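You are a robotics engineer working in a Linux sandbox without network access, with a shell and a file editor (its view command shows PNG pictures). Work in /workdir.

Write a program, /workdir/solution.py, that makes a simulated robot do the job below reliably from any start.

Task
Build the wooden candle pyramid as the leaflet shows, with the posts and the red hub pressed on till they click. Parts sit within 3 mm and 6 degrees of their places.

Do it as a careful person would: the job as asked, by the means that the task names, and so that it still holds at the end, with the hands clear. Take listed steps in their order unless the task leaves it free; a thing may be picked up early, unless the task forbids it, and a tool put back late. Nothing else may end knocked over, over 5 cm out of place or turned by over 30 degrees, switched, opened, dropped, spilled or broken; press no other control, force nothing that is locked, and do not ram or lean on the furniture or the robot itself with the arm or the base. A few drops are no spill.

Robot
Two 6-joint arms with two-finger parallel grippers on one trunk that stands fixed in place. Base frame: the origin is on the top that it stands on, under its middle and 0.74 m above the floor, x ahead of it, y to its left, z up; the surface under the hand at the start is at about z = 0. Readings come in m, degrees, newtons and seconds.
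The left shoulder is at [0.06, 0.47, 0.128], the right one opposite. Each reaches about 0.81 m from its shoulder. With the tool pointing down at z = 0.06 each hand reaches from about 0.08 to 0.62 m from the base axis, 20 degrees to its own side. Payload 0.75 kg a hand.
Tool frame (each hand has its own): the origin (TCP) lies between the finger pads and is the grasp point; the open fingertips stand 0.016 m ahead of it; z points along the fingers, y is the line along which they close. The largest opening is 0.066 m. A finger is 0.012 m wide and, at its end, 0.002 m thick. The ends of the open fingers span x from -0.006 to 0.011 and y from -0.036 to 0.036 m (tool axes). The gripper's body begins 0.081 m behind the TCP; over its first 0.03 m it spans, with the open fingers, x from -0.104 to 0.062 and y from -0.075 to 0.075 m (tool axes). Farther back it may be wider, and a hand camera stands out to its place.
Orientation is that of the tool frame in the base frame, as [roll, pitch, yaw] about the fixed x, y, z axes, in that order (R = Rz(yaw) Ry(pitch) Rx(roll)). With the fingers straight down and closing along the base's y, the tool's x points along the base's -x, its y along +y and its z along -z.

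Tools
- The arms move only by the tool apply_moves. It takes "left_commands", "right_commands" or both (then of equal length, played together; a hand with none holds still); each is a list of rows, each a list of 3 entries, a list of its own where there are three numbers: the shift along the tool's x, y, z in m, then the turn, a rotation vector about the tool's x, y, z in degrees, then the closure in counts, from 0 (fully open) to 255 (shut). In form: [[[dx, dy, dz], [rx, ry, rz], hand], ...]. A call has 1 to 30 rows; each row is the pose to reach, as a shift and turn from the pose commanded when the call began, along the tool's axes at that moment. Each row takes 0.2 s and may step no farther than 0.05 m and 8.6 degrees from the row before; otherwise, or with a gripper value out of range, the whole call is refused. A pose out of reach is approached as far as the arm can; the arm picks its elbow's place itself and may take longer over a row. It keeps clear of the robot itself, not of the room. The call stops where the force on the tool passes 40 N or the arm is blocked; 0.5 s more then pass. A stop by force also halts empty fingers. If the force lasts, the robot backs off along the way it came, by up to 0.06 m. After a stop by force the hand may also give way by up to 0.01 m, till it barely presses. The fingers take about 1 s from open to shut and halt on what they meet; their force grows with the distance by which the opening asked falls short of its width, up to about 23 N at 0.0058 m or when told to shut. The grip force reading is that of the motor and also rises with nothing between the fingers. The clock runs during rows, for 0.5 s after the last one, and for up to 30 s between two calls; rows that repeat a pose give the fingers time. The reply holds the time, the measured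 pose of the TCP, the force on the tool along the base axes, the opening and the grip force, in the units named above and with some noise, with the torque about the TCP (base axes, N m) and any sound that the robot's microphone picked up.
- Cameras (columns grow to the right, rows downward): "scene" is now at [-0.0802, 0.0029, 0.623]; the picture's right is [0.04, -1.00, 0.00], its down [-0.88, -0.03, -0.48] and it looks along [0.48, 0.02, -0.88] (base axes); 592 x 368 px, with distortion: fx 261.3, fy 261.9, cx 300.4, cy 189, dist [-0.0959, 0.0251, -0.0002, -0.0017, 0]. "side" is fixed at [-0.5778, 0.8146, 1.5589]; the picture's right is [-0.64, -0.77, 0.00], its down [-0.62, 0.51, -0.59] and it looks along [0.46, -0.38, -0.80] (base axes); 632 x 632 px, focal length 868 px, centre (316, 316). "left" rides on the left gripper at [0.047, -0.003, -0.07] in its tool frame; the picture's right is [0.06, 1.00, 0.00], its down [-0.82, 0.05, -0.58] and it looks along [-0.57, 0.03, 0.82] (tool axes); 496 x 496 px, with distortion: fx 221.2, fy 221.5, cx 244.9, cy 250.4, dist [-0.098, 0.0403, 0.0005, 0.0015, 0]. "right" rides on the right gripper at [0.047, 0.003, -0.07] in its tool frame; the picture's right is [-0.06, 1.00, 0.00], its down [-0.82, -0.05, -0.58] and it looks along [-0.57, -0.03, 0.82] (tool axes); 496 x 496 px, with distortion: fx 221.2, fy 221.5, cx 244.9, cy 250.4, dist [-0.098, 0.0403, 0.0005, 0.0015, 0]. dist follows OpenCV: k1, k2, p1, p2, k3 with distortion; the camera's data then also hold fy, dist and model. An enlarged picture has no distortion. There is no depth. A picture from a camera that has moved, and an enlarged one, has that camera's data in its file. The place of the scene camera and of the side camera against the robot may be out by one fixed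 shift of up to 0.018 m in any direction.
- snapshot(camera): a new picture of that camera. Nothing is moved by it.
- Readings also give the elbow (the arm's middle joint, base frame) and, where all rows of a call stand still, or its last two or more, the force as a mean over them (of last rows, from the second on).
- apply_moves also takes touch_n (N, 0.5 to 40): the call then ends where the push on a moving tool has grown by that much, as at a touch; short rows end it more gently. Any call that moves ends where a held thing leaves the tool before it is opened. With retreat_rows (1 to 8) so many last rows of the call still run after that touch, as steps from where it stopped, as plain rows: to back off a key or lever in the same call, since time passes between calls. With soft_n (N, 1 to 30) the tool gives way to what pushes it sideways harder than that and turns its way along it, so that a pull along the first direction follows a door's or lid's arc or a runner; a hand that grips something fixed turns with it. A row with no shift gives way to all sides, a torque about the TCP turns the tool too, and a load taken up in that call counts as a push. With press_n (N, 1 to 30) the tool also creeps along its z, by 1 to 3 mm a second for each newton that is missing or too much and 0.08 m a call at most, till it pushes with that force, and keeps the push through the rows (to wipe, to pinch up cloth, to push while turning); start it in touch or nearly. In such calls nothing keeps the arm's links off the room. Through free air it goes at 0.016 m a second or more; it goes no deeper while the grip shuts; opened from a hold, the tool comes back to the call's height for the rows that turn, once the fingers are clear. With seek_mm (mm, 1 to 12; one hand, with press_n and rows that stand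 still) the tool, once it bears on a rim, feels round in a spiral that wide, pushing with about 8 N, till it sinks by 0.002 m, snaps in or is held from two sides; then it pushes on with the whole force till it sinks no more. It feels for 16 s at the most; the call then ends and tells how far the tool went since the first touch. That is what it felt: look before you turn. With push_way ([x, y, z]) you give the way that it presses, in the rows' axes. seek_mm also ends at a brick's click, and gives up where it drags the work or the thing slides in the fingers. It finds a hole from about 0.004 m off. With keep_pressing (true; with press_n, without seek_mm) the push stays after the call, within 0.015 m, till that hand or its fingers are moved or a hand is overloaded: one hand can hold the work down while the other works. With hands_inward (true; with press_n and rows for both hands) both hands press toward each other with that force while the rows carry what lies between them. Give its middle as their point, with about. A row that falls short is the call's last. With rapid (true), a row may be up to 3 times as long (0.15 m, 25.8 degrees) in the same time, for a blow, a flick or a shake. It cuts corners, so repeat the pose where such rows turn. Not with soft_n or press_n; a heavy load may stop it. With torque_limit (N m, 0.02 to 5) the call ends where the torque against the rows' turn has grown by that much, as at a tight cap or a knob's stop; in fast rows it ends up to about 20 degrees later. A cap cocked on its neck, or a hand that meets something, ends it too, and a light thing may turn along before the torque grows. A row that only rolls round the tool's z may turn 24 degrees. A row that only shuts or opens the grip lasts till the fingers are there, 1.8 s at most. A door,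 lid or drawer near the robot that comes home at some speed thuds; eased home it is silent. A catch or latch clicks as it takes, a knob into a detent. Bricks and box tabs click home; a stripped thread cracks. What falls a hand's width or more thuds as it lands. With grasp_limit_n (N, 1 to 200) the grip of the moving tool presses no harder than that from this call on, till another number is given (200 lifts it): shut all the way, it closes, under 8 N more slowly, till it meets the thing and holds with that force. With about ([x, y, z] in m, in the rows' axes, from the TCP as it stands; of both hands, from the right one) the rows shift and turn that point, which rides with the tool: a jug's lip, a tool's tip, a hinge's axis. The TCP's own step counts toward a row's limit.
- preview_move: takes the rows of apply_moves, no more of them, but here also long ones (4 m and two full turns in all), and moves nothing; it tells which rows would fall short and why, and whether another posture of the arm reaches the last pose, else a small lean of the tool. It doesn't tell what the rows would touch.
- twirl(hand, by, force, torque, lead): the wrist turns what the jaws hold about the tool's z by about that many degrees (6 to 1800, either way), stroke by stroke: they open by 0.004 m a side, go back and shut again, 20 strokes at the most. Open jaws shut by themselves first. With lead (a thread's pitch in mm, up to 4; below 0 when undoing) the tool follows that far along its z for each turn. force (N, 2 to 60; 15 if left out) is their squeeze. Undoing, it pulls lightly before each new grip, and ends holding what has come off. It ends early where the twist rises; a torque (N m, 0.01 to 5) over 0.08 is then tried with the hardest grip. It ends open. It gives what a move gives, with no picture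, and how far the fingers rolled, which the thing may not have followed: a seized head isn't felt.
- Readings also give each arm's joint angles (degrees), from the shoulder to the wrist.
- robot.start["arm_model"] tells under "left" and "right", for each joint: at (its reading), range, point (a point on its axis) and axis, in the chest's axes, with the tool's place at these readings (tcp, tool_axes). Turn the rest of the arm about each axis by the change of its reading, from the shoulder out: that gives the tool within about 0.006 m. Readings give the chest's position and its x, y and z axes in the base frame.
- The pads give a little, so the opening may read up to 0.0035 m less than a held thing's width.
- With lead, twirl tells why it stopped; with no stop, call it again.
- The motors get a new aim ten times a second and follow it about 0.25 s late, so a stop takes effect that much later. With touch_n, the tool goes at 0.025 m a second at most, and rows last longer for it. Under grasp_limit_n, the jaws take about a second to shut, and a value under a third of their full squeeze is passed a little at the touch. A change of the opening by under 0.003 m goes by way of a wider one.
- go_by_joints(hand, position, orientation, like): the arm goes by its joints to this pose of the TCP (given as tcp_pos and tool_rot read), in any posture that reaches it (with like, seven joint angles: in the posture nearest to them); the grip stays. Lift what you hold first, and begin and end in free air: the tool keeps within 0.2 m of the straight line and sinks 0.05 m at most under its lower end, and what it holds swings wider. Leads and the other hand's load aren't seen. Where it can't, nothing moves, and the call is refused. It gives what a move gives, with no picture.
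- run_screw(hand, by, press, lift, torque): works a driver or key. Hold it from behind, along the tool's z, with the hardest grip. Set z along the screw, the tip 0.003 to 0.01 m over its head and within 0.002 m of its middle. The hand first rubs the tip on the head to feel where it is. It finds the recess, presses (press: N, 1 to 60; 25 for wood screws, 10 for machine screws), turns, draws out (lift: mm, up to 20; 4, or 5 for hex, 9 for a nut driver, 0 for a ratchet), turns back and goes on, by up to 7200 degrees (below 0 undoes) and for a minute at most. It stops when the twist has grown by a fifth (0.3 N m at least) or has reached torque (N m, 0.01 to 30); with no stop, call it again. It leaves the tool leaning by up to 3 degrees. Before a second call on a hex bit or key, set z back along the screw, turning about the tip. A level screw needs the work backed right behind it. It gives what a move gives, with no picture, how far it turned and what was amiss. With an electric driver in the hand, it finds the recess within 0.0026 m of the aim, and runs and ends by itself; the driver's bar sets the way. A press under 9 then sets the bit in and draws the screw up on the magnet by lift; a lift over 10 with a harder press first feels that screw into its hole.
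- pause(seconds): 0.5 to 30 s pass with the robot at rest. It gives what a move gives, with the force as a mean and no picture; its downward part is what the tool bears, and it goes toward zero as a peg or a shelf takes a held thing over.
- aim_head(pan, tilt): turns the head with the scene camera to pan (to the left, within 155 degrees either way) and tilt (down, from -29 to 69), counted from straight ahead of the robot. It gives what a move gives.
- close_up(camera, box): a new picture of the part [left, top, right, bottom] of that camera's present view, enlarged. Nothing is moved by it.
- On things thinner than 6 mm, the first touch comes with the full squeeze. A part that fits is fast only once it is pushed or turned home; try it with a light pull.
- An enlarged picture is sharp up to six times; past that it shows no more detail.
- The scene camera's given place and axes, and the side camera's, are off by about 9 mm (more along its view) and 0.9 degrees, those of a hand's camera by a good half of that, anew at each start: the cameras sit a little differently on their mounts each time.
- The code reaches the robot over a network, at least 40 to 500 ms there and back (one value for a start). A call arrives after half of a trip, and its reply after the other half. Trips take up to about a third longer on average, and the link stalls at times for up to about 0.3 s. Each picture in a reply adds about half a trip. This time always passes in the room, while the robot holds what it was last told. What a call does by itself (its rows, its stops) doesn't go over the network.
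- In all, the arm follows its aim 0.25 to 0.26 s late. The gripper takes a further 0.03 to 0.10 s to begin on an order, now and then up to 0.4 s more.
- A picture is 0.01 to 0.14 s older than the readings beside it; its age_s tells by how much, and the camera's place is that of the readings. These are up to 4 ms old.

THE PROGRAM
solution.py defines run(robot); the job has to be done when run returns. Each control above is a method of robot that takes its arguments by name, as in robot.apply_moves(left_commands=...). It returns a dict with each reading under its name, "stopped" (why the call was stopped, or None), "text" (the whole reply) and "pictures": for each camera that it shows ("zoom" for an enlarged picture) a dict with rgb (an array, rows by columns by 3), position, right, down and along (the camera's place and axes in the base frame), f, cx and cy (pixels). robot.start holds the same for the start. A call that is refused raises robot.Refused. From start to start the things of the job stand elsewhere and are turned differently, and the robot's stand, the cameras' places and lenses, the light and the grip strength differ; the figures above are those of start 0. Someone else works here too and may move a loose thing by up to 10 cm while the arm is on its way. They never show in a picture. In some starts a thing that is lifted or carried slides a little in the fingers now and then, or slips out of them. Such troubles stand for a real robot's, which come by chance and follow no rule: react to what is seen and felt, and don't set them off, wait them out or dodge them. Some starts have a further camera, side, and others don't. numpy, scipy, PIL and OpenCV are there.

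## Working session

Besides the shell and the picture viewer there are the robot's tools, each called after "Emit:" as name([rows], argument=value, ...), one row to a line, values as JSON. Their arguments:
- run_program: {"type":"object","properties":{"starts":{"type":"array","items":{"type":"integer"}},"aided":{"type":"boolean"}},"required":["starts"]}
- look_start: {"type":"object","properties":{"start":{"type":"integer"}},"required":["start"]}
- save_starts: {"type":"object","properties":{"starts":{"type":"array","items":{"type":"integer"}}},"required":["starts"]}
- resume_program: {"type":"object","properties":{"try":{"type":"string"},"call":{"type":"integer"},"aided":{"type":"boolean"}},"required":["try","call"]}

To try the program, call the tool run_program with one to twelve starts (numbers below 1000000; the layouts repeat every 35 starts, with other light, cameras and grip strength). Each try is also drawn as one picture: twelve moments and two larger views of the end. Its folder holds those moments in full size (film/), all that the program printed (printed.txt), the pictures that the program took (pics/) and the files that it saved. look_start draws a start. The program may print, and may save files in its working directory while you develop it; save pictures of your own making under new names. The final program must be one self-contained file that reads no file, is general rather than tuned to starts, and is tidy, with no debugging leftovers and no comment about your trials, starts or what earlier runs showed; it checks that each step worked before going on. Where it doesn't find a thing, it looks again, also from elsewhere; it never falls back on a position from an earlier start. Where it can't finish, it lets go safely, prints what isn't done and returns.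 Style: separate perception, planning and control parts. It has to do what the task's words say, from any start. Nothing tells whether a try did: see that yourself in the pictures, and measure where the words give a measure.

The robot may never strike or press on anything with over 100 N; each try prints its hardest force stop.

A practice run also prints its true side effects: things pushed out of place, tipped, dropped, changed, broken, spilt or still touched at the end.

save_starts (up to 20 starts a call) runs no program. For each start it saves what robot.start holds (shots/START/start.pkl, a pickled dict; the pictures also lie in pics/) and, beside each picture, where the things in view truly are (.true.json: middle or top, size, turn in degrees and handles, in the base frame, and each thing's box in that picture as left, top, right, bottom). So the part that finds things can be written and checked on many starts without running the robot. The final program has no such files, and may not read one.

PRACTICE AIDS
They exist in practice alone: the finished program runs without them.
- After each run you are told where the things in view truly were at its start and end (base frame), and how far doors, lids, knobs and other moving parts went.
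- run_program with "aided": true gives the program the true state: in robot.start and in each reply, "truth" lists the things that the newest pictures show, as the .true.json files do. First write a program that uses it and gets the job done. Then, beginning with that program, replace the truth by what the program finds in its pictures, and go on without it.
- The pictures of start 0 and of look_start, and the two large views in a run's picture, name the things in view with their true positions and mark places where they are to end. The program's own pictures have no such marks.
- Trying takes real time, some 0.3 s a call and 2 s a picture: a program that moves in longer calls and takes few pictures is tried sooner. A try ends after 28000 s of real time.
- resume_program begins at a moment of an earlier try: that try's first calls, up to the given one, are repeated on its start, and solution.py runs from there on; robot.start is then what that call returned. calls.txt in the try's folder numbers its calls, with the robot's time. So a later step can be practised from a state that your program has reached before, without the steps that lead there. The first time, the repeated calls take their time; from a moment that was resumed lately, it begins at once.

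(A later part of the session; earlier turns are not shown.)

```bash
cd /workdir; cat src/k_plan.py
```

```text
# ======================================================================================
# Planning: which hand takes which part where, and by which grip
# ======================================================================================

class Grip:
    """The tool's frame in a part's, and the opening with which to take it. A spare grip only serves to move it."""

    def __init__(self, cost, frame, gap, spare=False):
        self.cost, self.frame, self.gap, self.spare = cost, frame, gap, spare


def nip(frame, yaw, pitch, beyond=0.0):
    """The tool on a straight part, with the fingertips this far beyond the frame's origin."""
    return frame @ pose(aimed(yaw, pitch)) @ shift(-2, 0, beyond - FINGER_TIP)


def round_grips(z, depth, gap, best, fallen_z, beyond):
    """Grips on a turned part at the height z, with the TCP short of its axis by depth.

    The flat ones are for a fallen part, also narrower and shallower for where it lies against something."""
    grips = [Grip(abs(pitch - best) / 12, pose(aimed(0, pitch), Z * z) @ shift(-1, 0, -depth), gap, pitch < 0)
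             for pitch in (10, 20, 30, 40, -15, -30)]
    for pitch, side in itertools.product((90, 75, 60, 52, 45), (1, -1)):
        deep = beyond - (90 - pitch) / 15
        grips += [Grip(3, nip(shift(z=fallen_z), 0, side * pitch, deep), gap, True),
                  Grip(5, nip(shift(z=fallen_z), 0, side * pitch, max(deep - 4, 1.5)), 0.5 * gap + 8, True)]
    return grips


def crossbar_grips():
    grips = [Grip(abs(pitch - 20) / 12 + abs(x) / 15, nip(shift(x, 0, 5), 180, pitch), 40, abs(x) > 30 or pitch < 0)
             for x in (0, -30, 30, -60, 60, -78, 78) for pitch in (-30, -15, 5, 20, 35)]
    return grips + [Grip(3 + abs(x) / 15, nip(pose(rot(X * -90), (x, 0, 6)), yaw, pitch), 28, True)
                    for x in (0, -40, 40) for yaw in (0, 180) for pitch in (-20, 0, 25)]


def vane_grips():
    grips = [Grip(abs(pitch - 22) / 12, nip(shift(1, 0, 3.5), 180, pitch), 22, pitch > 30) for pitch in (10, 20, 30, 40)]
    for yaw, pitch in itertools.product((0, 180), (10, 25, -10, 40, -30)):
        for roll in range(0, 360, 15):
            stem = pose(rot(X * roll), (14, 0, 5.1))
            grips.append(Grip(1 + abs(wrap(roll, 90)) / 30, nip(stem, yaw, pitch, 3 + abs(wrap(roll, 90)) / 20), 24, True))
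        for roll in (0, 180):
            blade = pose(rot(X * (BLADE_TWIST + roll)), (54, 0, 5))
            grips.append(Grip(4, nip(blade, yaw, pitch, 3.5), 48, True))
    peg = pose(rot(X * 180), (0, 0, -6))
    return grips + [Grip(3, nip(peg, yaw, pitch, 2), 18, True) for yaw in (90, -90) for pitch in (22, -22, 32, -32)]


class Landing:
    """A way to set a part down: the attitude in which it is let go, and the rest into which it settles."""

    def __init__(self, kind, rest, attitude):
        self.kind, self.rest, self.attitude = kind, rest, kind.landed(attitude)

    @functools.lru_cache(4096)
    def suits(self, grip):
        tools = [self.attitude @ turn @ grip.frame for turn in HANDLING[self.kind].spins]
        return any(tool[2, 2] < FLATTEST and clears_table(tool, grip.gap) for tool in tools)


class Handling:
    """How a kind is held and fitted.

    parting: the opening that lets it go; rim: its height over the seat where it meets it;
    tips: for a rest, an attitude from which it tips into that."""

    def __init__(self, kind, grips, parting, rim, tips=(), clicks=False):
        self.parting, self.rim, self.clicks = parting, rim, clicks
        self.spins = [spin(angle) for angle in range(0, 360, kind.period if kind.period >= 180 else 15)]
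        seen = [carry(inverse(grip.frame), kind.cloud) for grip in grips]
        self.grips = [grip for grip, points in zip(grips, seen)
                      if PALM.distance(points).min() > 10 and make_fingers(grip.gap).distance(points).min() > 0]
        self.usual = [grip for grip in self.grips if not grip.spare]
        self.landings = [Landing(kind, *way) for way in sorted([*enumerate(kind.rests), *tips], key=FIRST)]


HANDLING = {
    TURNTABLE: Handling(TURNTABLE, round_grips(50, 4, 40, 28, 50, 12), 40, 12, [(0, lying(0, 28))]),
    SNOWMAN: Handling(SNOWMAN, round_grips(15, 9, 38, 28, 19.5, 9), 36, 7.8),
    POST: Handling(POST, round_grips(52, 4, 36, 20, 56, 8), 34, 11.5, clicks=True),
    CANDLE: Handling(CANDLE, round_grips(38, 6, 32, 22, 40, 5), 30, 11),
    CROSSBAR: Handling(CROSSBAR, crossbar_grips(), 38, 16, [(0, lying(0, 0, 50))]),
    HUB: Handling(HUB, round_grips(26, 10, 34, 20, 28, 8), 32, 12, [(0, lying(0, 28))], clicks=True),
    VANE: Handling(VANE, vane_grips(), 17, 12, [(0, lying(0, 4, -50)), (1, lying(0, -4, -108))]),
}
STAND_OFF, LIFT, FLATTEST = 45, 35, -0.45
Move = collections.namedtuple('Move', 'cost hand part grip hold spot')


def strain(joints):
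    """How awkward a posture is: near the end of the reach or of a joint's range, or twisted."""
    if not is_sound(joints) or joints[2] < 30 or joints[4] < 16 or (np.abs(joints[[3, 5]]) > 158).any():
        return np.inf
    short = np.array([48 - joints[2], joints[2] - 140, 38 - joints[4], joints[4] - 105, abs(joints[5]) - 135,
                      80 - wrist_radius(joints)]).clip(0)
    return float(abs(joints[3]) / 60 + abs(joints[5]) / 90 + short @ (0.15, 0.1, 0.12, 0.1, 0.1, 0.08))


class Reach:
    """The best way for a hand to hold a part by one grip in one of several frames.

    Its floor is known at once; its cost, which counts the room round the hand, is worked out on demand."""

    def __init__(self, space, frames, grip, rise=LIFT):
        self.space, self.grip, self.rise, self.frame = space, grip, rise, None
        tools = [(frame @ grip.frame, frame) for frame in frames if frame[2] @ grip.frame[:, 2] < FLATTEST]
        self.options = sorted(((strain(space.kinematics.solve(tool)) + 3 * space.dislike(tool), frame)
                               for tool, frame in tools), key=FIRST)
        self.floor = self.options[0][0] if self.options else np.inf

    def cost(self):
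        best = np.inf
        for floor, frame in self.options:
            if floor >= best - 0.3:
                break
            tool = frame @ self.grip.frame
            ways = (-STAND_OFF * tool[:3, 2], Z * self.rise)
            cost = max(floor, *(strain(self.space.kinematics.solve(moved(tool, way))) - 1 for way in ways))
            room = self.space.room_along(tool, *ways, enough=8.0) if cost < best else -1
            cost += (8 - room) / 3 if room >= 0 else np.inf
            if cost < best and -np.inf < self.space.room_at(moved(tool, ways[0] + Z * 50), enough=0.0) < 0:
                cost += 4
            if cost < best:
                best, self.frame = cost, frame
        return best

    def hold(self, part):
        """The tool's frame in the part's."""
        return inverse(part.world()) @ self.frame @ self.grip.frame


def cheapest(choices, count=1, limit=np.inf):
    """The best few of the choices (extra cost, reaches, anything), each with its whole cost first."""
    best = []
    for floor, extra, reaches, about in sorted(((extra + sum(reach.floor for reach in reaches), extra, reaches, about)
                                                for extra, reaches, about in choices), key=FIRST):
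        bar = best[-1][0] if len(best) == count else limit
        if floor >= bar:
            break
        for reach in reaches:
            floor += reach.cost - reach.floor if floor < bar else 0
        if floor < bar:
            best = sorted(best + [(floor, reaches, about)], key=FIRST)[:count]
    return best


class Planner:
    REGRIP = 7

    def __init__(self, scene):
        self.scene, self.hands = scene, list(scene.hands.values())
        self.taboos, self.leeway = {hand: [] for hand in self.hands}, 0

    def space(self, hand, gap, *without, leeway=0):
        """The free space of the bare hand, with the other hand taken to be out of the way."""
        shapes = self.scene.shapes(hand.load, *self.hands, *without)
        return Space(hand.kinematics, shapes, gap, None, self.leeway + leeway, self.taboos[hand])

    def roadway(self, hand):
        """The free space of the hand as it is now, load and all."""
        load = carry(hand.load.frame, hand.load.kind.cloud) if hand.load else None
        return Space(hand.kinematics, self.scene.shapes(hand.load, hand), hand.gap, load)

    def at_rest(self, space, kind, frame, grip):
        return Reach(space, [frame @ turn for turn in HANDLING[kind].spins], grip)

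    def at_seat(self, space, seat, grip):
        return Reach(space, [seat.world() @ turn for turn in HANDLING[seat.kind].spins], grip, rim_height(seat.kind) + 25)

    def picks(self, kind):
        """For each hand, loose part and grip: the grip's cost and the reach."""
        for hand, part in itertools.product(self.hands, self.scene.loose(kind)):
            spaces = {gap: self.space(hand, gap, part) for gap in {grip.gap for grip in HANDLING[kind].grips}}
            frame = part.world()
            for grip in HANDLING[kind].grips:
                yield grip.cost, [self.at_rest(spaces[grip.gap], kind, frame, grip)], (hand, part)

    def fittings(self, kind):
        """For each hand, free seat and grip: the grip's cost and the reach."""
        for hand in self.hands:
            space = self.space(hand, HANDLING[kind].parting)
            for seat, grip in itertools.product(self.scene.free(kind), HANDLING[kind].usual):
                yield grip.cost, [self.at_seat(space, seat, grip)], (hand, seat)

    def next_move(self, kind):
        """The best move: a part goes straight to a seat or to a spot from where it gets there, or the rotor is turned."""
        picks, fittings = list(self.picks(kind)), list(self.fittings(kind))
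        if not cheapest(fittings):
            return self.cranking(kind)
        direct = [(extra, pick + fitting, (hand, part))
                  for (extra, pick, (hand, part)), (_, fitting, (other, _)) in itertools.product(picks, fittings)
                  if hand is other and pick[0].grip is fitting[0].grip]
        moves = [Move(cost, hand, part, pick.grip, pick.hold(part), None) for cost, (pick, _), (hand, part) in cheapest(direct)]
        if moves and moves[0].cost < self.REGRIP + 6:
            return moves[0]
        rests = {part: kind.leans(part.world()).argmin() for part in self.scene.loose(kind)}
        for landing in HANDLING[kind].landings:
            able = [pick for pick in picks if landing.rest <= rests[pick[2][1]] and landing.suits(pick[1][0].grip)]
            firsts = [(cost, pick.grip, hand, (part, pick)) for cost, (pick,), (hand, part) in self.best_of_each(able)]
            moves += [Move(cost, hand, part, pick.grip, pick.hold(part), put.frame) for cost, (put, _), (hand, (part, pick))
                      in cheapest(self.handovers(landing, firsts, fittings), limit=moves[0].cost if moves else np.inf)]
            if moves:
                return min(moves, key=FIRST)
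        return None

    def best_of_each(self, choices):
        return [best for hand in self.hands for best in cheapest([choice for choice in choices if choice[2][0] is hand], 2)]

    def onward(self, landing, fittings):
        """The grips by which a part gets on after this landing: into its seat, or else into a better rest."""
        if landing.rest == 0:
            return [(cost, fitting.grip, hand, None) for cost, (fitting,), (hand, _) in self.best_of_each(fittings)]
        handling = HANDLING[landing.kind]
        lies = next(other for other in handling.landings if other.rest == landing.rest)
        grips = [grip for better in handling.landings if better.rest < landing.rest
                 for grip in sorted(handling.grips, key=lambda grip: grip.cost) if lies.suits(grip) and better.suits(grip)]
        return [(grip.cost, grip, hand, None) for hand in self.hands for grip in grips[:4]]

    def handovers(self, landing, firsts, fittings):
        """The choices of landing a part by one of the first grips, and taking it anew by one that brings it on."""
        kind, lasts = landing.kind, self.onward(landing, fittings) if firsts else []
        spaces = {(hand, grip): self.space(hand, grip.gap) for _, grip, hand, _ in firsts + lasts}
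        settled = kind.landed(kind.rests[landing.rest])
        for spot in self.spots(landing) if lasts else ():
            puts, takes = ([(cost, self.at_rest(spaces[hand, grip], kind, spot @ frame, grip), (hand, about))
                            for cost, grip, hand, about in ends]
                           for ends, frame in ((firsts, landing.attitude), (lasts, settled)))
            for (first, put, about), (last, take, _) in itertools.product(puts, takes):
                yield self.REGRIP + first + last, [put, take], about

    def held_grip(self, hand, seated):
        """The grip by which the hand really holds its load, with the opening that lets it go in a seat or on the table."""
        return Grip(0, inverse(hand.load.frame), HANDLING[hand.load.kind].parting if seated else hand.gap + 14)

    def seat_for(self, hand):
        """A seat that the load can be brought to as it is held, and its frame there; else None."""
        kind, grip = hand.load.kind, self.held_grip(hand, True)
        space = self.space(hand, grip.gap, leeway=2)
        choices = [(0, [self.at_seat(space, seat, grip)], seat) for seat in self.scene.free(kind) if is_steady(kind, grip)]
        return next(((seat, reach.frame) for _, (reach,), seat in cheapest(choices)), None)

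    def spot_for(self, hand, planned=None):
        """A frame on the table in which to set the load down as it is held; else None."""
        kind, grip = hand.load.kind, self.held_grip(hand, False)
        space = self.space(hand, grip.gap, leeway=2)

        def options():
            if planned is not None:
                yield [(0, [self.at_rest(space, kind, planned, grip)], None)]
            landings = [landing for landing in HANDLING[kind].landings if landing.suits(grip)]
            for landing in landings:
                yield self.handovers(landing, [(0, grip, hand, None)], list(self.fittings(kind)))
            for landing in landings + [Landing(kind, None, pose(aimed(0, 10)) @ hand.load.frame)]:
                yield [(0, [self.at_rest(space, kind, spot @ landing.attitude, grip)], None) for spot in self.spots(landing)]

        return next((reaches[0].frame for choices in options() for _, reaches, _ in cheapest(choices)), None)

    def supplier(self, kind):
        """The hand that is to fit the next parts to the rotor: the one nearest to them, if it reaches."""
        seat = self.scene.free(kind)[0]
        axis = seat.parent.world()[:3, 3]

        def cost(hand):
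            facing = shift(*axis) @ spin(bearing(hand.kinematics.shoulder - axis) - yaw_of(seat.frame)) @ seat.frame
            tool = moved(facing, Z * 40) @ HANDLING[kind].usual[-2].frame
            away = sum(norm(hand.kinematics.shoulder - part.world()[:3, 3]) for part in self.scene.loose(kind))
            return strain(hand.kinematics.solve(tool)) > 3, away

        return min(self.hands, key=cost)

    def swing(self, hand, tool, kind):
        """How much nearer a swing of the rotor can bring a free seat to its supplier, and the poses of that swing."""
        best = (0, [])
        if not self.scene.free(kind):
            return best
        rotor = self.scene.one(TURNTABLE)
        axis, space = shift(*rotor.world()[:3, 3]), self.space(hand, HANDLING[kind].parting, *self.scene.family(rotor))
        facing = bearing(self.supplier(kind).kinematics.shoulder - axis[:3, 3])
        bearings = np.array([bearing(seat.world()[:3, 3] - axis[:3, 3]) - facing for seat in self.scene.free(kind)])
        for step in (-5, 5):
            tools = []
            for angle in range(step, 25 * step, step):
                tools.append(axis @ spin(angle) @ inverse(axis) @ tool)
                ends = (tools[-1], tools[-1] @ shift(z=-STAND_OFF))
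                awkward = max(strain(hand.kinematics.solve(end)) for end in ends)
                if awkward > 3.5 or space.room_at(*ends) < 3:
                    break
                before, after = (max(np.abs(wrap(bearings + turn)).min(), 20) for turn in (0, angle - 2.4 * step))
                best = max(best, (before - after - 8 * awkward, tools[:]), key=FIRST)
        return best

    def cranking(self, kind):
        """The best move that only turns the rotor, by a part already fitted to it."""
        moves = []
        for hand, seat in itertools.product(self.hands, self.scene.seats):
            if seat.kind is kind and seat.part and seat.parent is not self.scene.one(BASE):
                space = self.space(hand, HANDLING[kind].parting, seat.part)
                grips = [Grip(grip.cost, grip.frame, HANDLING[kind].parting) for grip in HANDLING[kind].usual]
                for cost, (reach,), _ in cheapest([(grip.cost, [self.at_seat(space, seat, grip)], None) for grip in grips]):
                    gain = self.swing(hand, reach.frame @ reach.grip.frame, kind)[0]
                    moves += [Move(cost - gain / 10, hand, seat.part, reach.grip, reach.hold(seat.part), None)] * int(gain > 0)
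        return min(moves, key=FIRST, default=None)

    def outlook(self, hand, point, turn):
        """A pose well above everything from which the hand's camera sees the point, turned off the arm's heading."""
        yaw, space = bearing(point - hand.kinematics.shoulder) + turn, self.roadway(hand)
        for height, back, pitch in itertools.product((195, 250), (110, 160, 210), (15, 30) if turn else (35, 15)):
            tool = pose(aimed(yaw, pitch), point * (1, 1, 0) - heading(yaw) * back + Z * height)
            if strain(hand.kinematics.solve(tool)) < 3 and space.room_at(tool) >= 25:
                return tool
        return None

    def spots(self, landing):
        """Frames on the bare table over which a part may be landed, in the reach of both hands or of either."""
        kind, (low, high) = landing.kind, self.scene.table
        wide = np.linalg.norm(carry(landing.attitude, kind.cloud)[:, :2], axis=1).max()
        places = np.pad(grid(*(np.arange(low[k] + 110, high[k] - 110, 45) for k in (0, 1))), ((0, 0), (0, 1)))
        absent = self.hands + [hand.load for hand in self.hands]
        room = np.min([solid.distance(carry(inverse(frame), places + Z * 10)) for solid, frame in self.scene.shapes(*absent)], 0)
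        places = places[np.argsort(-np.minimum(room, wide + 50) + np.abs(places - (270, 0, 0)) @ (0.1, 0.04, 0))]
        zones = (cdist(places, [hand.kinematics.shoulder for hand in self.hands]) < 590) @ (1, 2)
        places = np.vstack([places[zones == zone][:count] for zone, count in ((3, 24), (1, 8), (2, 8))])
        yaws = range(0, 360, 30) if tilt_of(landing.attitude) > 1 else range(0, 180, 30) if kind is CROSSBAR else [0]
        spots = (shift(*place) @ spin(yaw) for place in places for yaw in yaws)
        return [spot for spot in spots if self.scene.clearance(kind, spot @ landing.attitude, *absent) > 22]


def rim_height(kind):
    """The height over its seat where a part first meets the pyramid."""
    return SHAFT_TOP + WASHER_TOP - PLATE_TOP - POST_SHOULDER if kind is CROSSBAR else HANDLING[kind].rim


def is_steady(kind, grip):
    """Whether this grip is near enough to one that is meant for fitting the part."""
    handling = HANDLING[kind]
    steps = [difference(turn @ usual.frame, grip.frame) for usual in handling.usual for turn in handling.spins]
    return abs(grip.frame[2, 1]) < 0.14 and any(norm(step[:3]) < 20 and norm(step[3:]) < 25 for step in steps)


def squarings(kind, hold):
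    """The rolls by which a part may square itself between the closing fingers."""
    askew = wrap(bearing(hold[1:3, 1]), 90)
    if kind is not VANE or abs(hold[0, 1]) > 0.5 or abs(askew) < 8:
        return [np.eye(4)]
    return [shift(z=5.1) @ pose(rot(X * roll)) @ shift(z=-5.1) for roll in (0, askew, askew - 90 * np.sign(askew))]


def slides(load):
    """The larger changes of a part that has slid between the fingers; `load` is its frame in the tool's."""
    pinch = shift(z=FINGER_TIP / 2)
    steps = [pose(rot(Y * angle)) for angle in (12, -12, 25, -25, 40, -40)] + [shift(*way) for way in (8 * X, -8 * X, 8 * Z)]
    return [inverse(load) @ pinch @ step @ inverse(pinch) @ load for step in steps]
```

```bash
cd /workdir; cat src/c_parts.py; cat src/f_belief.py
```

```text
# ======================================================================================
# The kit. Each part's origin lies in the face on which it rests once it is fitted.
# ======================================================================================

PLATE_TOP, WASHER_TOP, CUP_FLOOR, DISC_TOP, POST_SHOULDER, HUB_SEAT = 16, 19, 18, 8, 105, 140
POST_SPAN, CUP_SPAN, PEG_RING, SLOT_RING = 74, 82, 34, 21
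PEG_BEARINGS = (-90, 30, 150)
BLADE_TWIST, RACK_TOP, SHAFT_TOP, VANE_SEAT = 28.6, 20, 152, 17.2
FINGER_TIP = 16


def make_base():
    solid = Solid().turned([(103, 0), (104.8, 1.3), (104.8, 8.4), (103.5, 10.2), (101.6, 10.3, RED),
                            (102.15, 11), (100.6, 12.1, WOOD), (100.3, 14.8), (99.2, 16),
                            (13.75, 16, BRASS), (13.75, 19), (2.93, 19), (2.93, 30), (1.95, 31), (0, 31)], WOOD)
    for side in (-1, 1):
        solid.turned([(3.95, 16), (3.95, 27), (2.75, 28.2), (0, 28.2)], WOOD, (side * POST_SPAN, 0))
        solid.turned([(13.2, 16), (16.8, 18.15), (8.9, 18.3), (8.9, 29.2), (0, 29.2)], BRASS, (0, side * CUP_SPAN))
    return solid


def make_turntable():
    solid = Solid().turned([(0, 0), (49.4, 0), (50, 0.6), (50, 3.1, RED), (50.3, 4), (50, 4.95, WHITE), (50, 7.1),
                            (49.4, 8), (10.3, 8, WOOD), (10.3, 12), (6, 20.5), (7, 26), (7, 78), (3, 86.1, STEEL),
                            (2.95, 150.6), (1.6, 152), (0, 152)], WHITE)
    for angle in PEG_BEARINGS:
        solid.turned([(2.4, 8), (2.4, 14.8), (1.7, 15.8), (0, 15.8)], BRASS, heading(angle)[:2] * PEG_RING)
    return solid


def make_snowman():
    return Solid().turned([(0, 0), (10.3, 0), (11.5, 2.9), (11.5, 14.5), (10.75, 19), (9.6, 22), (7.1, 24.6, RED),
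                           (7.85, 26.2), (6.85, 28.1), (6.2, 28.1, WHITE), (7.85, 31.5), (7.8, 34.5), (7, 37.5),
                           (5.9, 39, BLACK), (9, 39), (9, 40.5), (5.75, 40.5), (6.1, 50), (0, 50)], WHITE)


def make_post():
    return Solid().turned([(0, 0), (11, 0), (11, 14), (6.5, 19), (8.95, 24), (9, 28, RED), (9.75, 29), (9, 30, WOOD),
                           (9.05, 33.5), (6.5, 50), (6.5, 74), (8.95, 82), (8.95, 87, RED), (9.75, 88),
                           (8.95, 89, WOOD), (8.95, 105), (3.95, 105), (3.95, 119.8), (2.85, 121), (0, 121)], WOOD)


def make_candle():
    return Solid().turned([(0, 0), (6.35, 0), (7, 0.9), (7, 47), (2, 55), (0, 55)], RED)


def make_crossbar():
    solid = Solid().box((-90, 90), (-11, 11), (0, 12), RED)
    for x, radius in ((-POST_SPAN, 4.4), (0, 3.7), (POST_SPAN, 4.4)):
        solid.turned([(radius, 12.02), (0, 12.02)], HOLE, (x, 0))
    return solid


def make_hub():
    solid = Solid().turned([(0, 0), (30, 0), (30, 16), (7.4, 16, BRASS), (7.4, 31.7), (3, 35), (4.5, 39),
                            (1.1, 44), (0, 44)], RED)
    for angle in range(0, 360, 60):
        solid.box((17.55, 24.45), (-2.45, 2.45), (15.95, 16.02), HOLE, spin(angle))
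    return solid


def make_vane():
    solid = Solid().box((-5.9, 35.9), (-4.25, 4.25), (0, 10.2), WOOD)
    peg = [(x, y, z) for x in (-1, 1) for y in (-1, 1) for z in (0, -12)]
    tip = [(x * 2.2, y * 1.2, -13.2) for x in (-1, 1) for y in (-1, 1)]
    solid.block(np.vstack([np.array(peg) * (3.15, 2.15, 1), tip]), WOOD)
    blade = shift(z=5) @ pose(rot(X * BLADE_TWIST))
    edge = [(28, 9), (77.6, 20.4), (82.6, 19.6), (94.4, 13), (96.1, 9.7)]
    solid.slab(edge + [(x, -y) for x, y in edge], -1.15, 1.15, WOOD, blade)
    middle = np.array([74.1, 0])
    for angle in range(0, 360, 72):
        rim = [middle + heading(angle + turn)[:2] * r for turn, r in ((-36, 3.83), (0, 9.25), (36, 3.83))]
        solid.slab([middle] + rim, 1.15, 1.2, RED, blade)
    return solid


def make_rack():
    solid = Solid().box((-20, 20), (-150, 150), (0, RACK_TOP), BROWN)
    for y in range(-125, 126, 50):
        solid.box((-3.5, 3.5), (y - 2.5, y + 2.5), (RACK_TOP - 0.05, RACK_TOP + 0.02), HOLE)
    return solid


def make_leaflet():
    """The card leans back; its origin is the middle of its front edge."""
    return Solid().slab([(0, 0), (195, 0), (151, 262)], -211, 211, PAPER, pose(rot(X * 90)))


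@functools.lru_cache(64)
def make_fingers(gap, knuckles=True):
    """The two fingers in the tool's frame."""
    solid = Solid()
    tip = [(x, y, FINGER_TIP) for x in (-3, 7) for y in (0, 1.7)]
    root = [(-19.6, 4.6, -30), (-19.6, 22.4, -30), (16, 5.5, -30), (16, 22.4, -30)]
    knuckle = list(itertools.product((-27, 26), (4, 27), (-31, -81)))
    for side in (-1, 1):
        for corners in (tip + root, knuckle)[:1 + knuckles]:
            solid.block((np.array(corners) + Y * gap / 2) * (1, side, 1), GRIPPER)
    return solid


def make_palm():
    """The gripper's rail, motor and two cameras, in the tool's frame."""
    solid = Solid().box((-22, 22), (-75, 75), (-114, -81), GRIPPER).box((-30, 24), (-21, 21), (-165, -110), GRIPPER)
    housing = [(-58, -118), (-97, -98), (-114, -124), (-74, -148), (-24, -140), (-24, -120)]
    return solid.box((22, 62), (-11, 11), (-98, -69), GRIPPER).slab(housing, -23, 23, GRIPPER, pose(rot(X * 90)))


def make_links():
    """The arm's links, each in the frame of the joint that moves it."""
    links = ([((-45, 45), (-52, 52), (-55, 25))],
             [((-22, 22), (-52, 52), (-20, 50)), ((-17, 17), (-17, 17), (50, 290)), ((-20, 82), (-50, 50), (268, 322))],
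             [((-20, 20), (-50, 50), (-20, 45)), ((-17, 17), (-17, 17), (45, 200))],
             [((-24, 28), (-32, 32), (-100, 16))],
             [((-45, 20), (-24, 24), (-20, 45))])
    return [functools.reduce(lambda solid, box: solid.box(*box, GRIPPER), boxes, Solid()) for boxes in links]


def make_stand():
    """The fixed parts of the robot: the arms' feet and the head's mast."""
    solid = Solid().turned([(48, 0), (48, 60), (28, 60), (28, 125), (0, 125)], GRIPPER)
    solid.box((-24, 24), (-24, 24), (0, 520), GRIPPER, pose(rot(Y * -19.5), (0, 0, 110)))
    for y in (-470, 470):
        solid.turned([(106, 0), (106, 14), (70, 14), (70, 78), (0, 78)], GRIPPER, (60, y))
        solid.box((-130, 0), (y - 50, y + 50), (0, 50), GRIPPER)
    return solid


def make_room(low, high, walled):
    """What lies beyond the table's edges: a wall, or else a neighbour that is to be left alone."""
    solid = Solid()
    for turn, edge, wall in zip((0, 90, 180, 270), (high[0], high[1], -low[0], -low[1]), walled):
        solid.box((edge, edge + 3000), (-3000, 3000), (-5, 1500 if wall else 5), PAPER, spin(turn))
    return solid


def lying(z, pitch, roll=0.0):
    return pose(rot(Y * pitch) @ rot(X * roll), Z * z)


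class Kind:
    """A sort of thing. It looks the same after a turn by its period; a period of 0 means it is round.

    Its rests are the ways in which it stays on a level surface, the usual one first."""

    def __init__(self, name, count, solid, colour, period, rests=(np.eye(4),)):
        self.name, self.count, self.solid, self.colour = name, count, solid, colour
        self.period, self.rests = period, rests
        self.cloud = solid.cloud(max(8, solid.bounds()[1] / 15))

    def yaws(self, rest):
        """The headings in which it looks different enough to be searched for."""
        if self is LEAFLET:
            return range(-30, 31, 3)
        if tilt_of(rest) < 1 and self.period < 180 or self is BASE:
            return [0]
        return np.arange(0, self.period if self.period == 180 else 360, min(10, 600 / self.solid.bounds()[1]))

    def leans(self, frame):
        """By what angle a thing at this frame is off each of its rests."""
        if self.period < 180:
            return np.array([abs(tilt_of(frame) - tilt_of(rest)) for rest in self.rests])
        return np.array([angle_between(frame[2, :3], rest[2, :3]) for rest in self.rests])

    def lowest(self, frame):
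        return carry(frame, self.cloud)[:, 2].min()

    def landed(self, frame):
        """A frame turned like this one, with the thing's middle over the origin and its lowest point on the table."""
        turned = pose(frame[:3, :3])
        return moved(turned, -np.r_[carry(turned, self.solid.bounds()[0])[:2], self.lowest(turned)])


UPRIGHT = np.eye(4)
LEAFLET = Kind('leaflet', 1, make_leaflet(), PAPER, 360)
BASE = Kind('base', 1, make_base(), WOOD, 180)
RACK = Kind('rack', 1, make_rack(), BROWN, 180)
TURNTABLE = Kind('turntable', 1, make_turntable(), WHITE, 120, (UPRIGHT, lying(50, 108.5)))
CROSSBAR = Kind('crossbar', 1, make_crossbar(), RED, 180, (UPRIGHT, lying(11, 0, 90)))
HUB = Kind('hub', 1, make_hub(), RED, 60, (UPRIGHT, lying(30, 90), lying(32.4, 134)))
VANE = Kind('vane', 6, make_vane(), WOOD, 360, (lying(13, 9.7, -31.5), lying(5.5, -7.7, -79), lying(13, 3.8, 158)))
POST = Kind('post', 2, make_post(), WOOD, 0, (UPRIGHT, lying(11.3, 91.2)))
SNOWMAN = Kind('snowman', 3, make_snowman(), WHITE, 0, (UPRIGHT, lying(12.8, 95.5)))
CANDLE = Kind('candle', 2, make_candle(), RED, 0, (UPRIGHT, lying(7, 90)))
KINDS = (LEAFLET, BASE, RACK, TURNTABLE, CROSSBAR, HUB, VANE, POST, SNOWMAN, CANDLE)
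RIDERS = (SNOWMAN, VANE)
RACK_SEATS = [shift(y=y) @ spin(yaw) @ lying(RACK_TOP + 1, 4) for y in range(-125, 126, 50) for yaw in (0, 180)]
PALM, LINKS, STAND = make_palm(), make_links(), make_stand()

# The leaflet's steps after the base: which kind goes onto which, and where.
STEPS = ((TURNTABLE, BASE, [shift(z=WASHER_TOP)]),
         (SNOWMAN, TURNTABLE, [spin(angle) @ shift(PEG_RING, 0, DISC_TOP) for angle in PEG_BEARINGS]),
         (POST, BASE, [shift(x, 0, PLATE_TOP) for x in (-POST_SPAN, POST_SPAN)]),
         (CANDLE, BASE, [shift(0, y, CUP_FLOOR) for y in (-CUP_SPAN, CUP_SPAN)]),
         (CROSSBAR, BASE, [shift(z=PLATE_TOP + POST_SHOULDER)]),
         (HUB, TURNTABLE, [shift(z=HUB_SEAT)]),
         (VANE, HUB, [spin(angle) @ shift(SLOT_RING, 0, VANE_SEAT) for angle in range(0, 360, 60)]))


# ======================================================================================
# Perception: one joint belief about where the hands, the cameras and the things are
# ======================================================================================

class Body:
    """Anything with a pose. Its uncertain frame follows a known link from its parent."""

    def __init__(self, belief, kind=None):
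        self.belief, self.kind = belief, kind
        self.parent, self.link, self.frame, self.slack = None, np.eye(4), np.eye(4), None
        self.slot = belief.enrol(self)

    def world(self):
        local = self.link @ self.frame
        return local if self.parent is None else self.parent.world() @ local

    def slopes(self):
        """The step, in its own axes, that each unknown of the belief gives this body."""
        result = np.zeros((6, len(self.belief.spread)))
        if self.parent is not None:
            result = adjoint(inverse(self.link @ self.frame)) @ self.parent.slopes()
        result[:, self.slot] += np.eye(6)
        return result

    def correct(self, step):
        self.frame = nudge(self.frame, step)

    def put(self, parent, frame, doubt, about=None):
        """Forgets what was known and sets the body anew."""
        self.parent, self.frame = parent, frame
        self.belief.spread[self.slot, :] = self.belief.spread[:, self.slot] = 0
        self.loosen(doubt, about)
        return self

    def change(self, by):
        """Moves the body by a known shift and turn in its own axes."""
        steps, spread = adjoint(inverse(by)), self.belief.spread
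        self.frame = self.frame @ by
        spread[self.slot, :] = steps @ spread[self.slot, :]
        spread[:, self.slot] = spread[:, self.slot] @ steps.T

    def loosen(self, doubt, about=None):
        """Adds doubt: shifts and turns in the frame `about`, by default the parent's axes at the body."""
        about = shift(*self.frame[:3, 3]) if about is None else about
        steps = adjoint(inverse(self.frame) @ about) * doubt
        self.belief.spread[self.slot, self.slot] += steps @ steps.T

    def fade(self, keep, doubt):
        """Lets a passing error die away and a new one of the same size take its place."""
        self.frame = nudge(np.eye(4), keep * difference(np.eye(4), self.frame))
        self.belief.spread[self.slot, :] *= keep
        self.belief.spread[:, self.slot] *= keep
        self.belief.spread[self.slot, self.slot] += (1 - keep ** 2) * np.diag(np.square(doubt))


class Linkage(Body):
    """An arm's end. Its unknowns are the offsets of the joints from their readings."""

    def __init__(self, belief, kinematics):
        super().__init__(belief)
        self.kinematics, self.joints, self.offsets = kinematics, np.zeros(6), np.zeros(6)
        belief.spread[self.slot, self.slot] = np.diag(np.square([0.8, 0.6, 0.8, 2.5, 1.5, 2.5]))

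    def world(self):
        return self.kinematics.forward(self.joints + self.offsets)

    def slopes(self):
        result = np.zeros((6, len(self.belief.spread)))
        result[:, self.slot] = self.kinematics.jacobian(self.joints + self.offsets)
        return result

    def correct(self, step):
        self.offsets = self.offsets + step


class Belief:
    """A Kalman filter with six unknowns for each body."""

    MODEL_ERROR = np.diag(np.square([0.12, 0.12, 0.12, 0.12, 0.12, 0.12]))

    def __init__(self):
        self.bodies, self.spread = [], np.zeros((0, 0))

    def enrol(self, body):
        self.bodies.append(body)
        self.spread = np.pad(self.spread, (0, 6))
        return slice(len(self.spread) - 6, len(self.spread))

    def between(self, viewer, body):
        """The body's frame in the viewer's, its covariance, and its slopes."""
        frame = inverse(viewer.world()) @ body.world()
        slopes = body.slopes() - adjoint(inverse(frame)) @ viewer.slopes()
        return frame, slopes @ self.spread @ slopes.T, slopes

    def learn(self, viewer, body, seen, information, pull=np.zeros(6)):
        """Takes in a measurement: the body's frame as seen, and how firmly each step of it is held."""
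        frame, spread, slopes = self.between(viewer, body)
        temper = np.linalg.inv(np.eye(6) + information @ self.MODEL_ERROR)
        information = temper @ information
        pull = temper @ pull + information @ difference(frame, seen)
        gain = self.spread @ slopes.T @ np.linalg.inv(np.eye(6) + information @ spread)
        for other, step in zip(self.bodies, (gain @ pull).reshape(-1, 6)):
            other.correct(step)
        self.spread = self.spread - gain @ information @ slopes @ self.spread
        self.spread = (self.spread + self.spread.T) / 2


class Seat:
    """A place in the pyramid for one part."""

    def __init__(self, kind, parent, frame):
        self.kind, self.parent, self.frame = kind, parent, frame
        self.part, self.clicked = None, False

    def world(self):
        return self.parent.world() @ self.frame

    def nearest(self, frame):
        """Of the frames in which a part fills this seat, the one nearest to the given frame."""
        yaw = yaw_of(inverse(self.world()) @ frame)
        return self.world() @ spin(yaw - wrap(yaw, self.kind.period) if self.kind.period >= 180 else yaw)

    def takes(self, frame):
        """Whether a part at this frame sits in it."""
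        step = difference(self.nearest(frame), frame)
        return norm(step[:3]) < 3 and norm(step[3:]) < 9

    def holds(self, part):
        """Whether this part is home in it."""
        return part.kind is self.kind and self.takes(part.world()) and (self.clicked or self.kind not in (POST, HUB))


class Scene:
    """The kit, those of its things whose places are known, and what stands round them."""

    def __init__(self, rig):
        self.hands = rig.hands
        self.kit = [Body(rig.belief, kind) for kind in KINDS for _ in range(kind.count)]
        self.seats = [Seat(kind, self.one(parent), frame) for kind, parent, frames in STEPS for frame in frames]
        self.found, self.room, self.table = set(), [], None

    def known(self, thing):
        return thing in self.found and (thing.parent not in self.kit or self.known(thing.parent))

    @property
    def things(self):
        return [thing for thing in self.kit if self.known(thing)]

    def all(self, kind):
        return [thing for thing in self.things if thing.kind is kind]

    def one(self, kind):
        return next(thing for thing in self.kit if thing.kind is kind)

    def lost(self):
        return [thing for thing in self.kit if thing not in self.found]

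    def loose(self, kind=None):
        return [thing for thing in self.things if thing.parent is None and kind in (None, thing.kind)]

    def free(self, kind=None):
        return [seat for seat in self.seats if seat.part is None and kind in (None, seat.kind)]

    def rides(self, thing):
        """Whether it goes round with the rotor."""
        return thing.kind in RIDERS and thing.parent in self.kit

    def family(self, body):
        """The thing and all that is fitted to it."""
        return [body] + [member for thing in self.things if thing.parent is body for member in self.family(thing)]

    def pyramid(self):
        return [member for base in self.all(BASE) for member in self.family(base)]

    def seat_of(self, part):
        """The free seat in which the part is home, if any."""
        return next((seat for seat in self.free(part.kind) if seat.parent in self.pyramid() and seat.holds(part)), None)

    def settle(self, part, doubt):
        """Notes where a part has come to rest: home in a seat, or loose."""
        frame = part.world()
        for seat in self.seats:
            seat.part = None if seat.part is part else seat.part
        seat = self.seat_of(part)
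        if seat:
            seat.part = part.put(seat.parent, inverse(seat.parent.world()) @ frame, doubt)
        elif part.parent is not None:
            part.put(None, frame, doubt)
        part.slack = ((3, 3, 4, 5, 5, 8) if seat else (6, 6, 3, 7, 7, 10), None)
        return seat

    def right_rotor(self):
        """Left alone, the turntable rights itself on its pin; only its angle stays."""
        seat = self.seats[0]
        if seat.part:
            seat.part.put(seat.parent, seat.frame @ spin(yaw_of(seat.part.frame)), (0.35, 0.35, 0.25, 0.25, 0.25, 2))
            seat.part.slack = ((0.5, 0.5, 1.5, 4, 4, 8), None)

    def forget(self, thing):
        self.found.discard(thing)
        for seat in self.seats:
            seat.part = None if seat.part is thing else seat.part

    def is_on_table(self, point):
        return np.minimum(point - self.table[0], self.table[1] - point)[:2].min() > 35

    def shapes(self, *without):
        """The solids and frames of all but these things and hands."""
        shapes = [(thing.kind.solid, thing.world()) for thing in self.things if thing not in without]
        arms = [shape for hand in self.hands.values() if hand not in without for shape in hand.shapes()]
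        return shapes + arms + [(STAND, np.eye(4))] + self.room

    def clearance(self, kind, frame, *without):
        """How far a thing put there would be from all else; below 0 it would overlap."""
        points = carry(frame, kind.cloud[::len(kind.cloud) // 200 + 1])
        return min(solid.distance(carry(inverse(other), points)).min() for solid, other in self.shapes(*without))
```

```bash
cd /workdir; cat dev/scat.py; cat dev/trace.py; cat src/e_arm.py
```

```text
"""python dev/scat.py runs.. : scatter of absolute line-up places, entered or not"""
import sys,glob,re,numpy as np,cv2,collections
A=((-0.5, 0), (-1.5, 0), (0.5, 0), (-1.5, 1), (-1.5, -1), (-2.5, 0), (0.5, 1), (0.5, -1))
RIM=dict(turntable=12,snowman=7.8,post=11.5,candle=11,crossbar=50,hub=12,vane=12,cross2=16)
vec=lambda s:np.array(s.split(),float); D=collections.defaultdict(list)
for run in sys.argv[1:]:
  for d in sorted(glob.glob(f'/workdir/runs/{run}_start*')):
    lined=None
    for l in open(d+'/log.txt'):
        if '----- FIT' in l: kind=l.split()[3]; hand=l.split()[4]; k=0; lined=None
        m=re.search(r'lined up in \d+ \[(.*?)\]( aside \[(.*?)\])?',l)
        if m: lined=vec(m[1]); aside=vec(m[3]) if m[3] else np.array(A[k])
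        m=re.search(r'stroke (\S+) \[(.*?)\] F \[(.*?)\].*q \[(.*?)\]',l)
        if m and lined is not None:
            a=vec(m[2]); ok=a[2]<RIM[kind]-2.5
            D[kind].append((*(lined[:2]+aside),*a[:2],ok,k,hand=='left',vec(m[4])[2])); k+=1; lined=None
            if ok and kind=='crossbar': kind='cross2'; k=0
im=np.full((1000,1600,3),255,np.uint8)
for n,(kind,r) in enumerate(D.items()):
    c=np.array([200+400*(n%4),250+500*(n//4)]); r=np.array(r,float)
    for g in range(-3,4):
        col=(0,0,0) if g==0 else (220,220,220)
        cv2.line(im,(c[0]+60*g,c[1]-220),(c[0]+60*g,c[1]+220),col); cv2.line(im,(c[0]-190,c[1]+60*g),(c[0]+190,c[1]+60*g),col)
    cv2.putText(im,kind,(c[0]-190,c[1]-225),0,.8,(0,0,0),2)
    for x,y,ax,ay,ok,k,left,q in r:
        p=(int(c[0]+60*y),int(c[1]-60*x)); cv2.circle(im,p,5,(0,160,0) if ok else (0,0,255),-1 if k==0 else 1)
    ok=r[:,4]>0; print(kind,len(r),'ok',ok.sum(),'mean ok',r[ok,:2].mean(0).round(2),'after',r[ok,2:4].mean(0).round(2),'fail',r[~ok,:2].mean(0).round(2) if (~ok).any() else '', 'by along',[(b,f'{(ok&m).sum()}/{m.sum()}') for b in np.arange(-2.5,2,.5) for m in [(r[:,0]>=b)&(r[:,0]<b+.5)] if m.any()].__repr__().replace('np.float64',''))
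cv2.imwrite('/tmp/a.png',im)


# ---------------------------------------------------------------- development tracing (not in the final file)
import os, time, traceback, pickle
np.set_printoptions(precision=2, suppress=True, linewidth=220)
LOG = open('log.txt', 'w'); T00 = time.time(); ST = dict(call=0, fit=0, t=0.0, truth=[]); CPU = collections.Counter()
def log(*a): print(f'[{ST["call"]}|{ST["t"]:.0f}]', *a, file=LOG, flush=True)
def patch(cls, name):
    def deco(f):
        old = getattr(cls, name)
        def new(self, *a, **k): return f(old, self, *a, **k)
        setattr(cls, name, new)
    return deco
def timed(cls, name):
    @patch(cls, name)
    def _(old, self, *a, **k):
        t = time.process_time()
        try: return old(self, *a, **k)
        finally: CPU[name] += time.process_time() - t
def pz(f): return f'{f[:3,3].round(1)} yaw {yaw_of(f):.0f} tilt {tilt_of(f):.1f}'
@patch(Rig, 'call')
def _(old, self, name, **k):
    r = old(self, name, **k); ST['call'] += 1; ST['t'] = r.get('time', ST['t'])
    if r.get('truth'): ST['truth'] = r['truth']
    extra = [l for l in r['text'].split('\n') if l and not l.startswith(('left', 'right', 'time', 'chest', 'head')) and 'stops so far' not in l]
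    if extra and name != 'close_up': log('  TEXT', extra, r.get('stopped'))
    return r
FITS = []
@patch(Eyes, 'fit')
def _(old, self, camera, view, body, change=np.eye(4)):
    prior = self.belief.between(camera, body)[0]; f = old(self, camera, view, body, change); FITS.append((f, difference(prior, f.frame))); return f
@patch(Eyes, 'measure')
def _(old, self, camera, view, body, *a):
    FITS.clear(); ok = old(self, camera, view, body, *a); ST['fit'] += 1
    f, d = max(FITS, key=lambda e: e[0].merit())
    log(f'  fit {ST["fit"]} {camera.name} {body.kind.name} {"ok" if ok else "FAIL"} sup', '/'.join(f'{e[0].support:.2f}' for e in FITS), f'n {f.count:.0f} sur {f.surprise:.1f}', d)
    os.makedirs('fits', exist_ok=True); im = view.rgb.copy()
    for p in Outline(view, body.kind.solid, f.frame, self.others(camera, body), count=400).pixels:
        cv2.circle(im, tuple(np.round(p * 16).astype(int)), 10, (0, 255, 255), -1, cv2.LINE_AA, 4)
    cv2.putText(im, f'{body.kind.name} {f.support:.2f}', (4, 44), 0, 0.6, (255, 255, 0), 2)
    cv2.imwrite(f'fits/{ST["fit"]:03d}.jpg', im[:, :, ::-1], [1, 85])
    return ok
@patch(Eyes, 'measure_turning')
def _(old, self, camera, view, body):
    y = yaw_of(body.world()); ok = old(self, camera, view, body); log(f'  turned {body.kind.name} by {wrap(yaw_of(body.world()) - y):.1f} lead {ST["lead"]:.0f}'); return ok
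@patch(Eyes, 'find_mount')
def _(old, self, hand):
    ok = old(self, hand); log('mount', hand.name, ok, difference(np.eye(4), hand.camera.frame)); return ok
def state(hand): return f'F {hand.read("ft_force")} gap {hand.gap} q {hand.arm.joints.round(0)}'
@patch(Worker, 'travel')
def _(old, self, hand, joints, *a):
    sp = self.planner.roadway(hand); log(f'travel {hand.name} to', hand.kinematics.forward(joints)[:3, 3].round(), joints.round(), f'room {sp.room(hand.joints()):.1f} {sp.room(joints):.1f}')
    return old(self, hand, joints, *a)
@patch(Worker, 'pick')
def _(old, self, move):
    g = move.grip; log(f'===== PICK {move.part.kind.name} {move.hand.name} cost {move.cost:.1f} grip {HANDLING[move.part.kind].grips.index(g)} spare {g.spare} at', pz(move.part.world()), 'spot' if move.spot is not None else '')
    old(self, move); log('  in hand', difference(move.hold, inverse(move.part.frame)), state(move.hand))
@patch(Worker, 'reach_for')
def _(old, self, move):
    old(self, move); log('  grasp miss', difference(move.part.world() @ move.hold, move.hand.world()), state(move.hand))
@patch(Worker, 'crank')
def _(old, self, move): log('===== CRANK', move.hand.name); old(self, move)
@patch(Worker, 'fit')
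def _(old, self, hand, seat, frame): log('----- FIT', seat.kind.name, hand.name, pz(frame)); old(self, hand, seat, frame)
@patch(Worker, 'set_down')
def _(old, self, hand, frame): log('----- SET DOWN', hand.load.kind.name, pz(frame)); ST['seat'] = None; old(self, hand, frame)
@patch(Worker, 'line_up')
def _(old, self, hand, seat, offset, run_up):
    n = ST['call']; ST['seat'] = seat; old(self, hand, seat, offset, run_up); log(f'  lined up in {ST["call"] - n - 1}', self.miss(hand, seat, offset), 'aside', (offset @ rot(Z * hand.arm.joints[0]))[:2])
@patch(Worker, 'watch_from_aside')
def _(old, self, hand, seat):
    m = self.miss(hand, seat); FITS.clear(); old(self, hand, seat); log('  head says', (self.miss(hand, seat) - m)[:5], ' '.join(f'{f.support:.2f}/{f.count:.0f}' for f, _ in FITS))
@patch(Dial, 'read')
def _(old, self, seats):
    r = old(self, seats); ST['lead'] = r[1]; return r
@patch(Hand, 'stroke')
def _(old, self, way, *a):
    old(self, way, *a)
    if self.load: log(f'  stroke {way[2]:.1f}', JOB.worker.miss(self, ST['seat']) if ST.get('seat') and ST['seat'].kind is self.load.kind else '', state(self))
@patch(Hand, 'glide')
def _(old, self, tool, *a):
    old(self, tool, *a)
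    if self.load: log('  glide off by', difference(shift(*tool[:3, 3]), shift(*self.world()[:3, 3]))[:3] @ rot(Z * self.arm.joints[0]), JOB.worker.miss(self, ST['seat']) if ST.get('seat') and ST['seat'].kind is self.load.kind else '', state(self))
@patch(Hand, 'approach')
def _(old, self, tool, way, keep=False):
    old(self, tool, way, keep)
    if self.load: log('    approach off by', (self.world()[:3, 3] - tool[:3, 3]) @ rot(Z * self.arm.joints[0]), 'joints', self.arm.joints - self.motor_joints(tool), 'drag', self.drag, 'keep' if np.any(keep) else '')
@patch(Worker, 'look_back')
def _(old, self, hand, part):
    ST['seat'] = None; old(self, hand, part); seat = [s for s in self.scene.seats if s.part is part]
    log('  LEFT', part.kind.name, 'seated ' + str(difference(seat[0].nearest(part.world()), part.world())) if seat else 'loose ' + pz(part.world()))
    near = [t for t in ST['truth'] if part.kind.name in t['name']]
    if near:
        t = min(near, key=lambda t: norm(np.array(t['centre']) * 1000 - carry(part.world(), part.kind.solid.bounds()[0]))); log('  TRUTH', np.array(t['centre']) * 1000, t['yaw'], t['tilt'], 'believed', pz(part.world()))
@patch(Planner, 'swing')
def _(old, self, *a):
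    r = old(self, *a); log(f'  swing gain {r[0]:.0f} by {5 * len(r[1])}'); return r
@patch(Scene, 'forget')
def _(old, self, thing): log('  FORGET', thing.kind.name, pz(thing.world())); old(self, thing)
@patch(Survey, 'confirm')
def _(old, self, camera, thing, rivals):
    ok = old(self, camera, thing, rivals)
    if ok: log('  FOUND', thing.kind.name, pz(thing.world()))
    return ok
PRES = []
@patch(Survey, 'presence')
def _(old, self, camera, view, thing, *a):
    p = old(self, camera, view, thing, *a); PRES.append(f'{thing.kind.name[:3]} {p:.2f}')
    if a: log('  in seat?', PRES[-1])
    return p
@patch(Survey, 'doubts')
def _(old, self):
    PRES.clear(); r = old(self); log('  presence', ', '.join(PRES), 'DOUBTS' if r else '', *[t.kind.name for t in r]); return r
@patch(Setback, '__init__')
def _(old, self, *a): log('!!!!! SETBACK', *a); old(self, *a)
@patch(Job, 'prepare')
def _(old, self):
    old(self); log('prepared; lost', [t.kind.name for t in self.scene.lost()], 'offsets', *(h.arm.offsets for h in self.hands), 'table', self.scene.table)
    for t in ST['truth']:
        if 'base' in t['name']: log('  base error', self.scene.one(BASE).world()[:2, 3] - np.array(t['centre'][:2]) * 1000)
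for c, n in ((Planner, 'next_move'), (Planner, 'spot_for'), (Planner, 'seat_for'), (Space, 'route'), (Eyes, 'measure'), (Eyes, 'measure_turning'), (Survey, 'search')): timed(c, n)
def run(robot):
    global JOB
    try:
        JOB = Job(robot); JOB.run()
    except Exception:
        log('CRASH', traceback.format_exc()); raise
    finally:
        log('END free', [s.kind.name for s in JOB.scene.free()], 'real', round(time.time() - T00), 'cpu', round(time.process_time()), {k: round(v) for k, v in CPU.items()})


# ======================================================================================
# The arms' kinematics
# ======================================================================================

SIDES = {'left': 1, 'right': -1}
ELBOW = np.array([59.55, 0, 300])
FOREARM, WRIST_TO_TCP = 300, 199.8
JOINT_AXES = (Z, Y, Y, Z, Y, Z)
JOINT_LEVERS = np.array([9, 9, 6, 3.5, 3.5, 2])
JOINT_RANGE = np.array([(-170, 170), (-100, 68), (16, 170), (-170, 170), (8, 122), (-170, 170)])


class Kinematics:
    """One arm. Its joints turn about z, y, y, z, y, z; with all at zero it points straight up."""

    def __init__(self, side):
        self.shoulder = np.array([60, 470 * side, 128.0])
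        self.links = np.array([shift(*link) for link in (self.shoulder, 0 * Z, ELBOW, FOREARM * Z, 0 * Z, 0 * Z)])
        self.turns = np.array([np.pad(skew(axis), (0, 1)) for axis in JOINT_AXES])

    def frames(self, joints):
        """The frame after each joint, and last the tool's; for one posture or an array of them."""
        angles = np.radians(joints)[..., None, None]
        steps = self.links + np.sin(angles) * self.turns + (1 - np.cos(angles)) * (self.turns @ self.turns)
        frames = list(itertools.accumulate(np.moveaxis(steps, -3, 0), np.matmul))
        return frames + [frames[-1] @ shift(z=WRIST_TO_TCP)]

    def forward(self, joints):
        return self.frames(joints)[-1]

    def jacobian(self, joints):
        """The tool's step, in its own axes, for a degree of each joint."""
        *frames, tool = self.frames(joints)
        axes = np.array([frame[:3, :3] @ axis for frame, axis in zip(frames, JOINT_AXES)])
        levers = tool[:3, 3] - np.array([frame[:3, 3] for frame in frames])
        return np.c_[np.radians(np.cross(axes, levers)) @ tool[:3, :3], axes @ tool[:3, :3]].T

    def solve(self, tool, strict=True):
        """The joints for a tool pose, elbow up and wrist bent down. Too far gives None, or else the nearest."""
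        wrist = tool[:3, 3] - WRIST_TO_TCP * tool[:3, 2] - self.shoulder
        out, upper = np.hypot(wrist[0], wrist[1]), norm(ELBOW)
        cosine = (out ** 2 + wrist[2] ** 2 - upper ** 2 - FOREARM ** 2) / (2 * upper * FOREARM)
        if abs(cosine) > 1 and strict:
            return None
        cosine = min(max(cosine, -1), 1)
        bend, offset = np.arccos(cosine), np.arctan2(ELBOW[0], ELBOW[2])
        lean = np.arctan2(out, wrist[2]) - np.arctan2(FOREARM * np.sin(bend), upper + FOREARM * cosine)
        swing, lean, bend = bearing(wrist), np.degrees(lean - offset), np.degrees(bend + offset)
        rest = (rot(Z * swing) @ rot(Y * (lean + bend))).T @ tool[:3, :3]
        roll, nod, twist = bearing(rest[:, 2]), angle_between(rest[:, 2], Z), bearing((-rest[2, 0], rest[2, 1]))
        if nod < 20 and abs(roll) > 120:
            roll, nod, twist = wrap(roll + 180), -nod, wrap(twist + 180)
        return np.array([swing, lean, bend, roll, nod, twist])


def wrist_radius(joints):
    """How far out the wrist is from the axis about which the arm swings."""
    lean, bend = np.radians(joints[1:3])
    return ELBOW[0] * np.cos(lean) + ELBOW[2] * np.sin(lean) + FOREARM * np.sin(lean + bend)


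def is_sound(joints):
    """Whether there is such a posture, within the joints' ranges and away from the singular ones."""
    return joints is not None and (joints == joints.clip(*JOINT_RANGE.T)).all() and wrist_radius(joints) > 35


def aimed(yaw, pitch=0.0, roll=0.0):
    """A tool orientation: fingers down, leaning by pitch toward yaw, with the camera behind them."""
    return rot(Z * yaw) @ rot(Y * (180 - pitch)) @ rot(X * roll)
```

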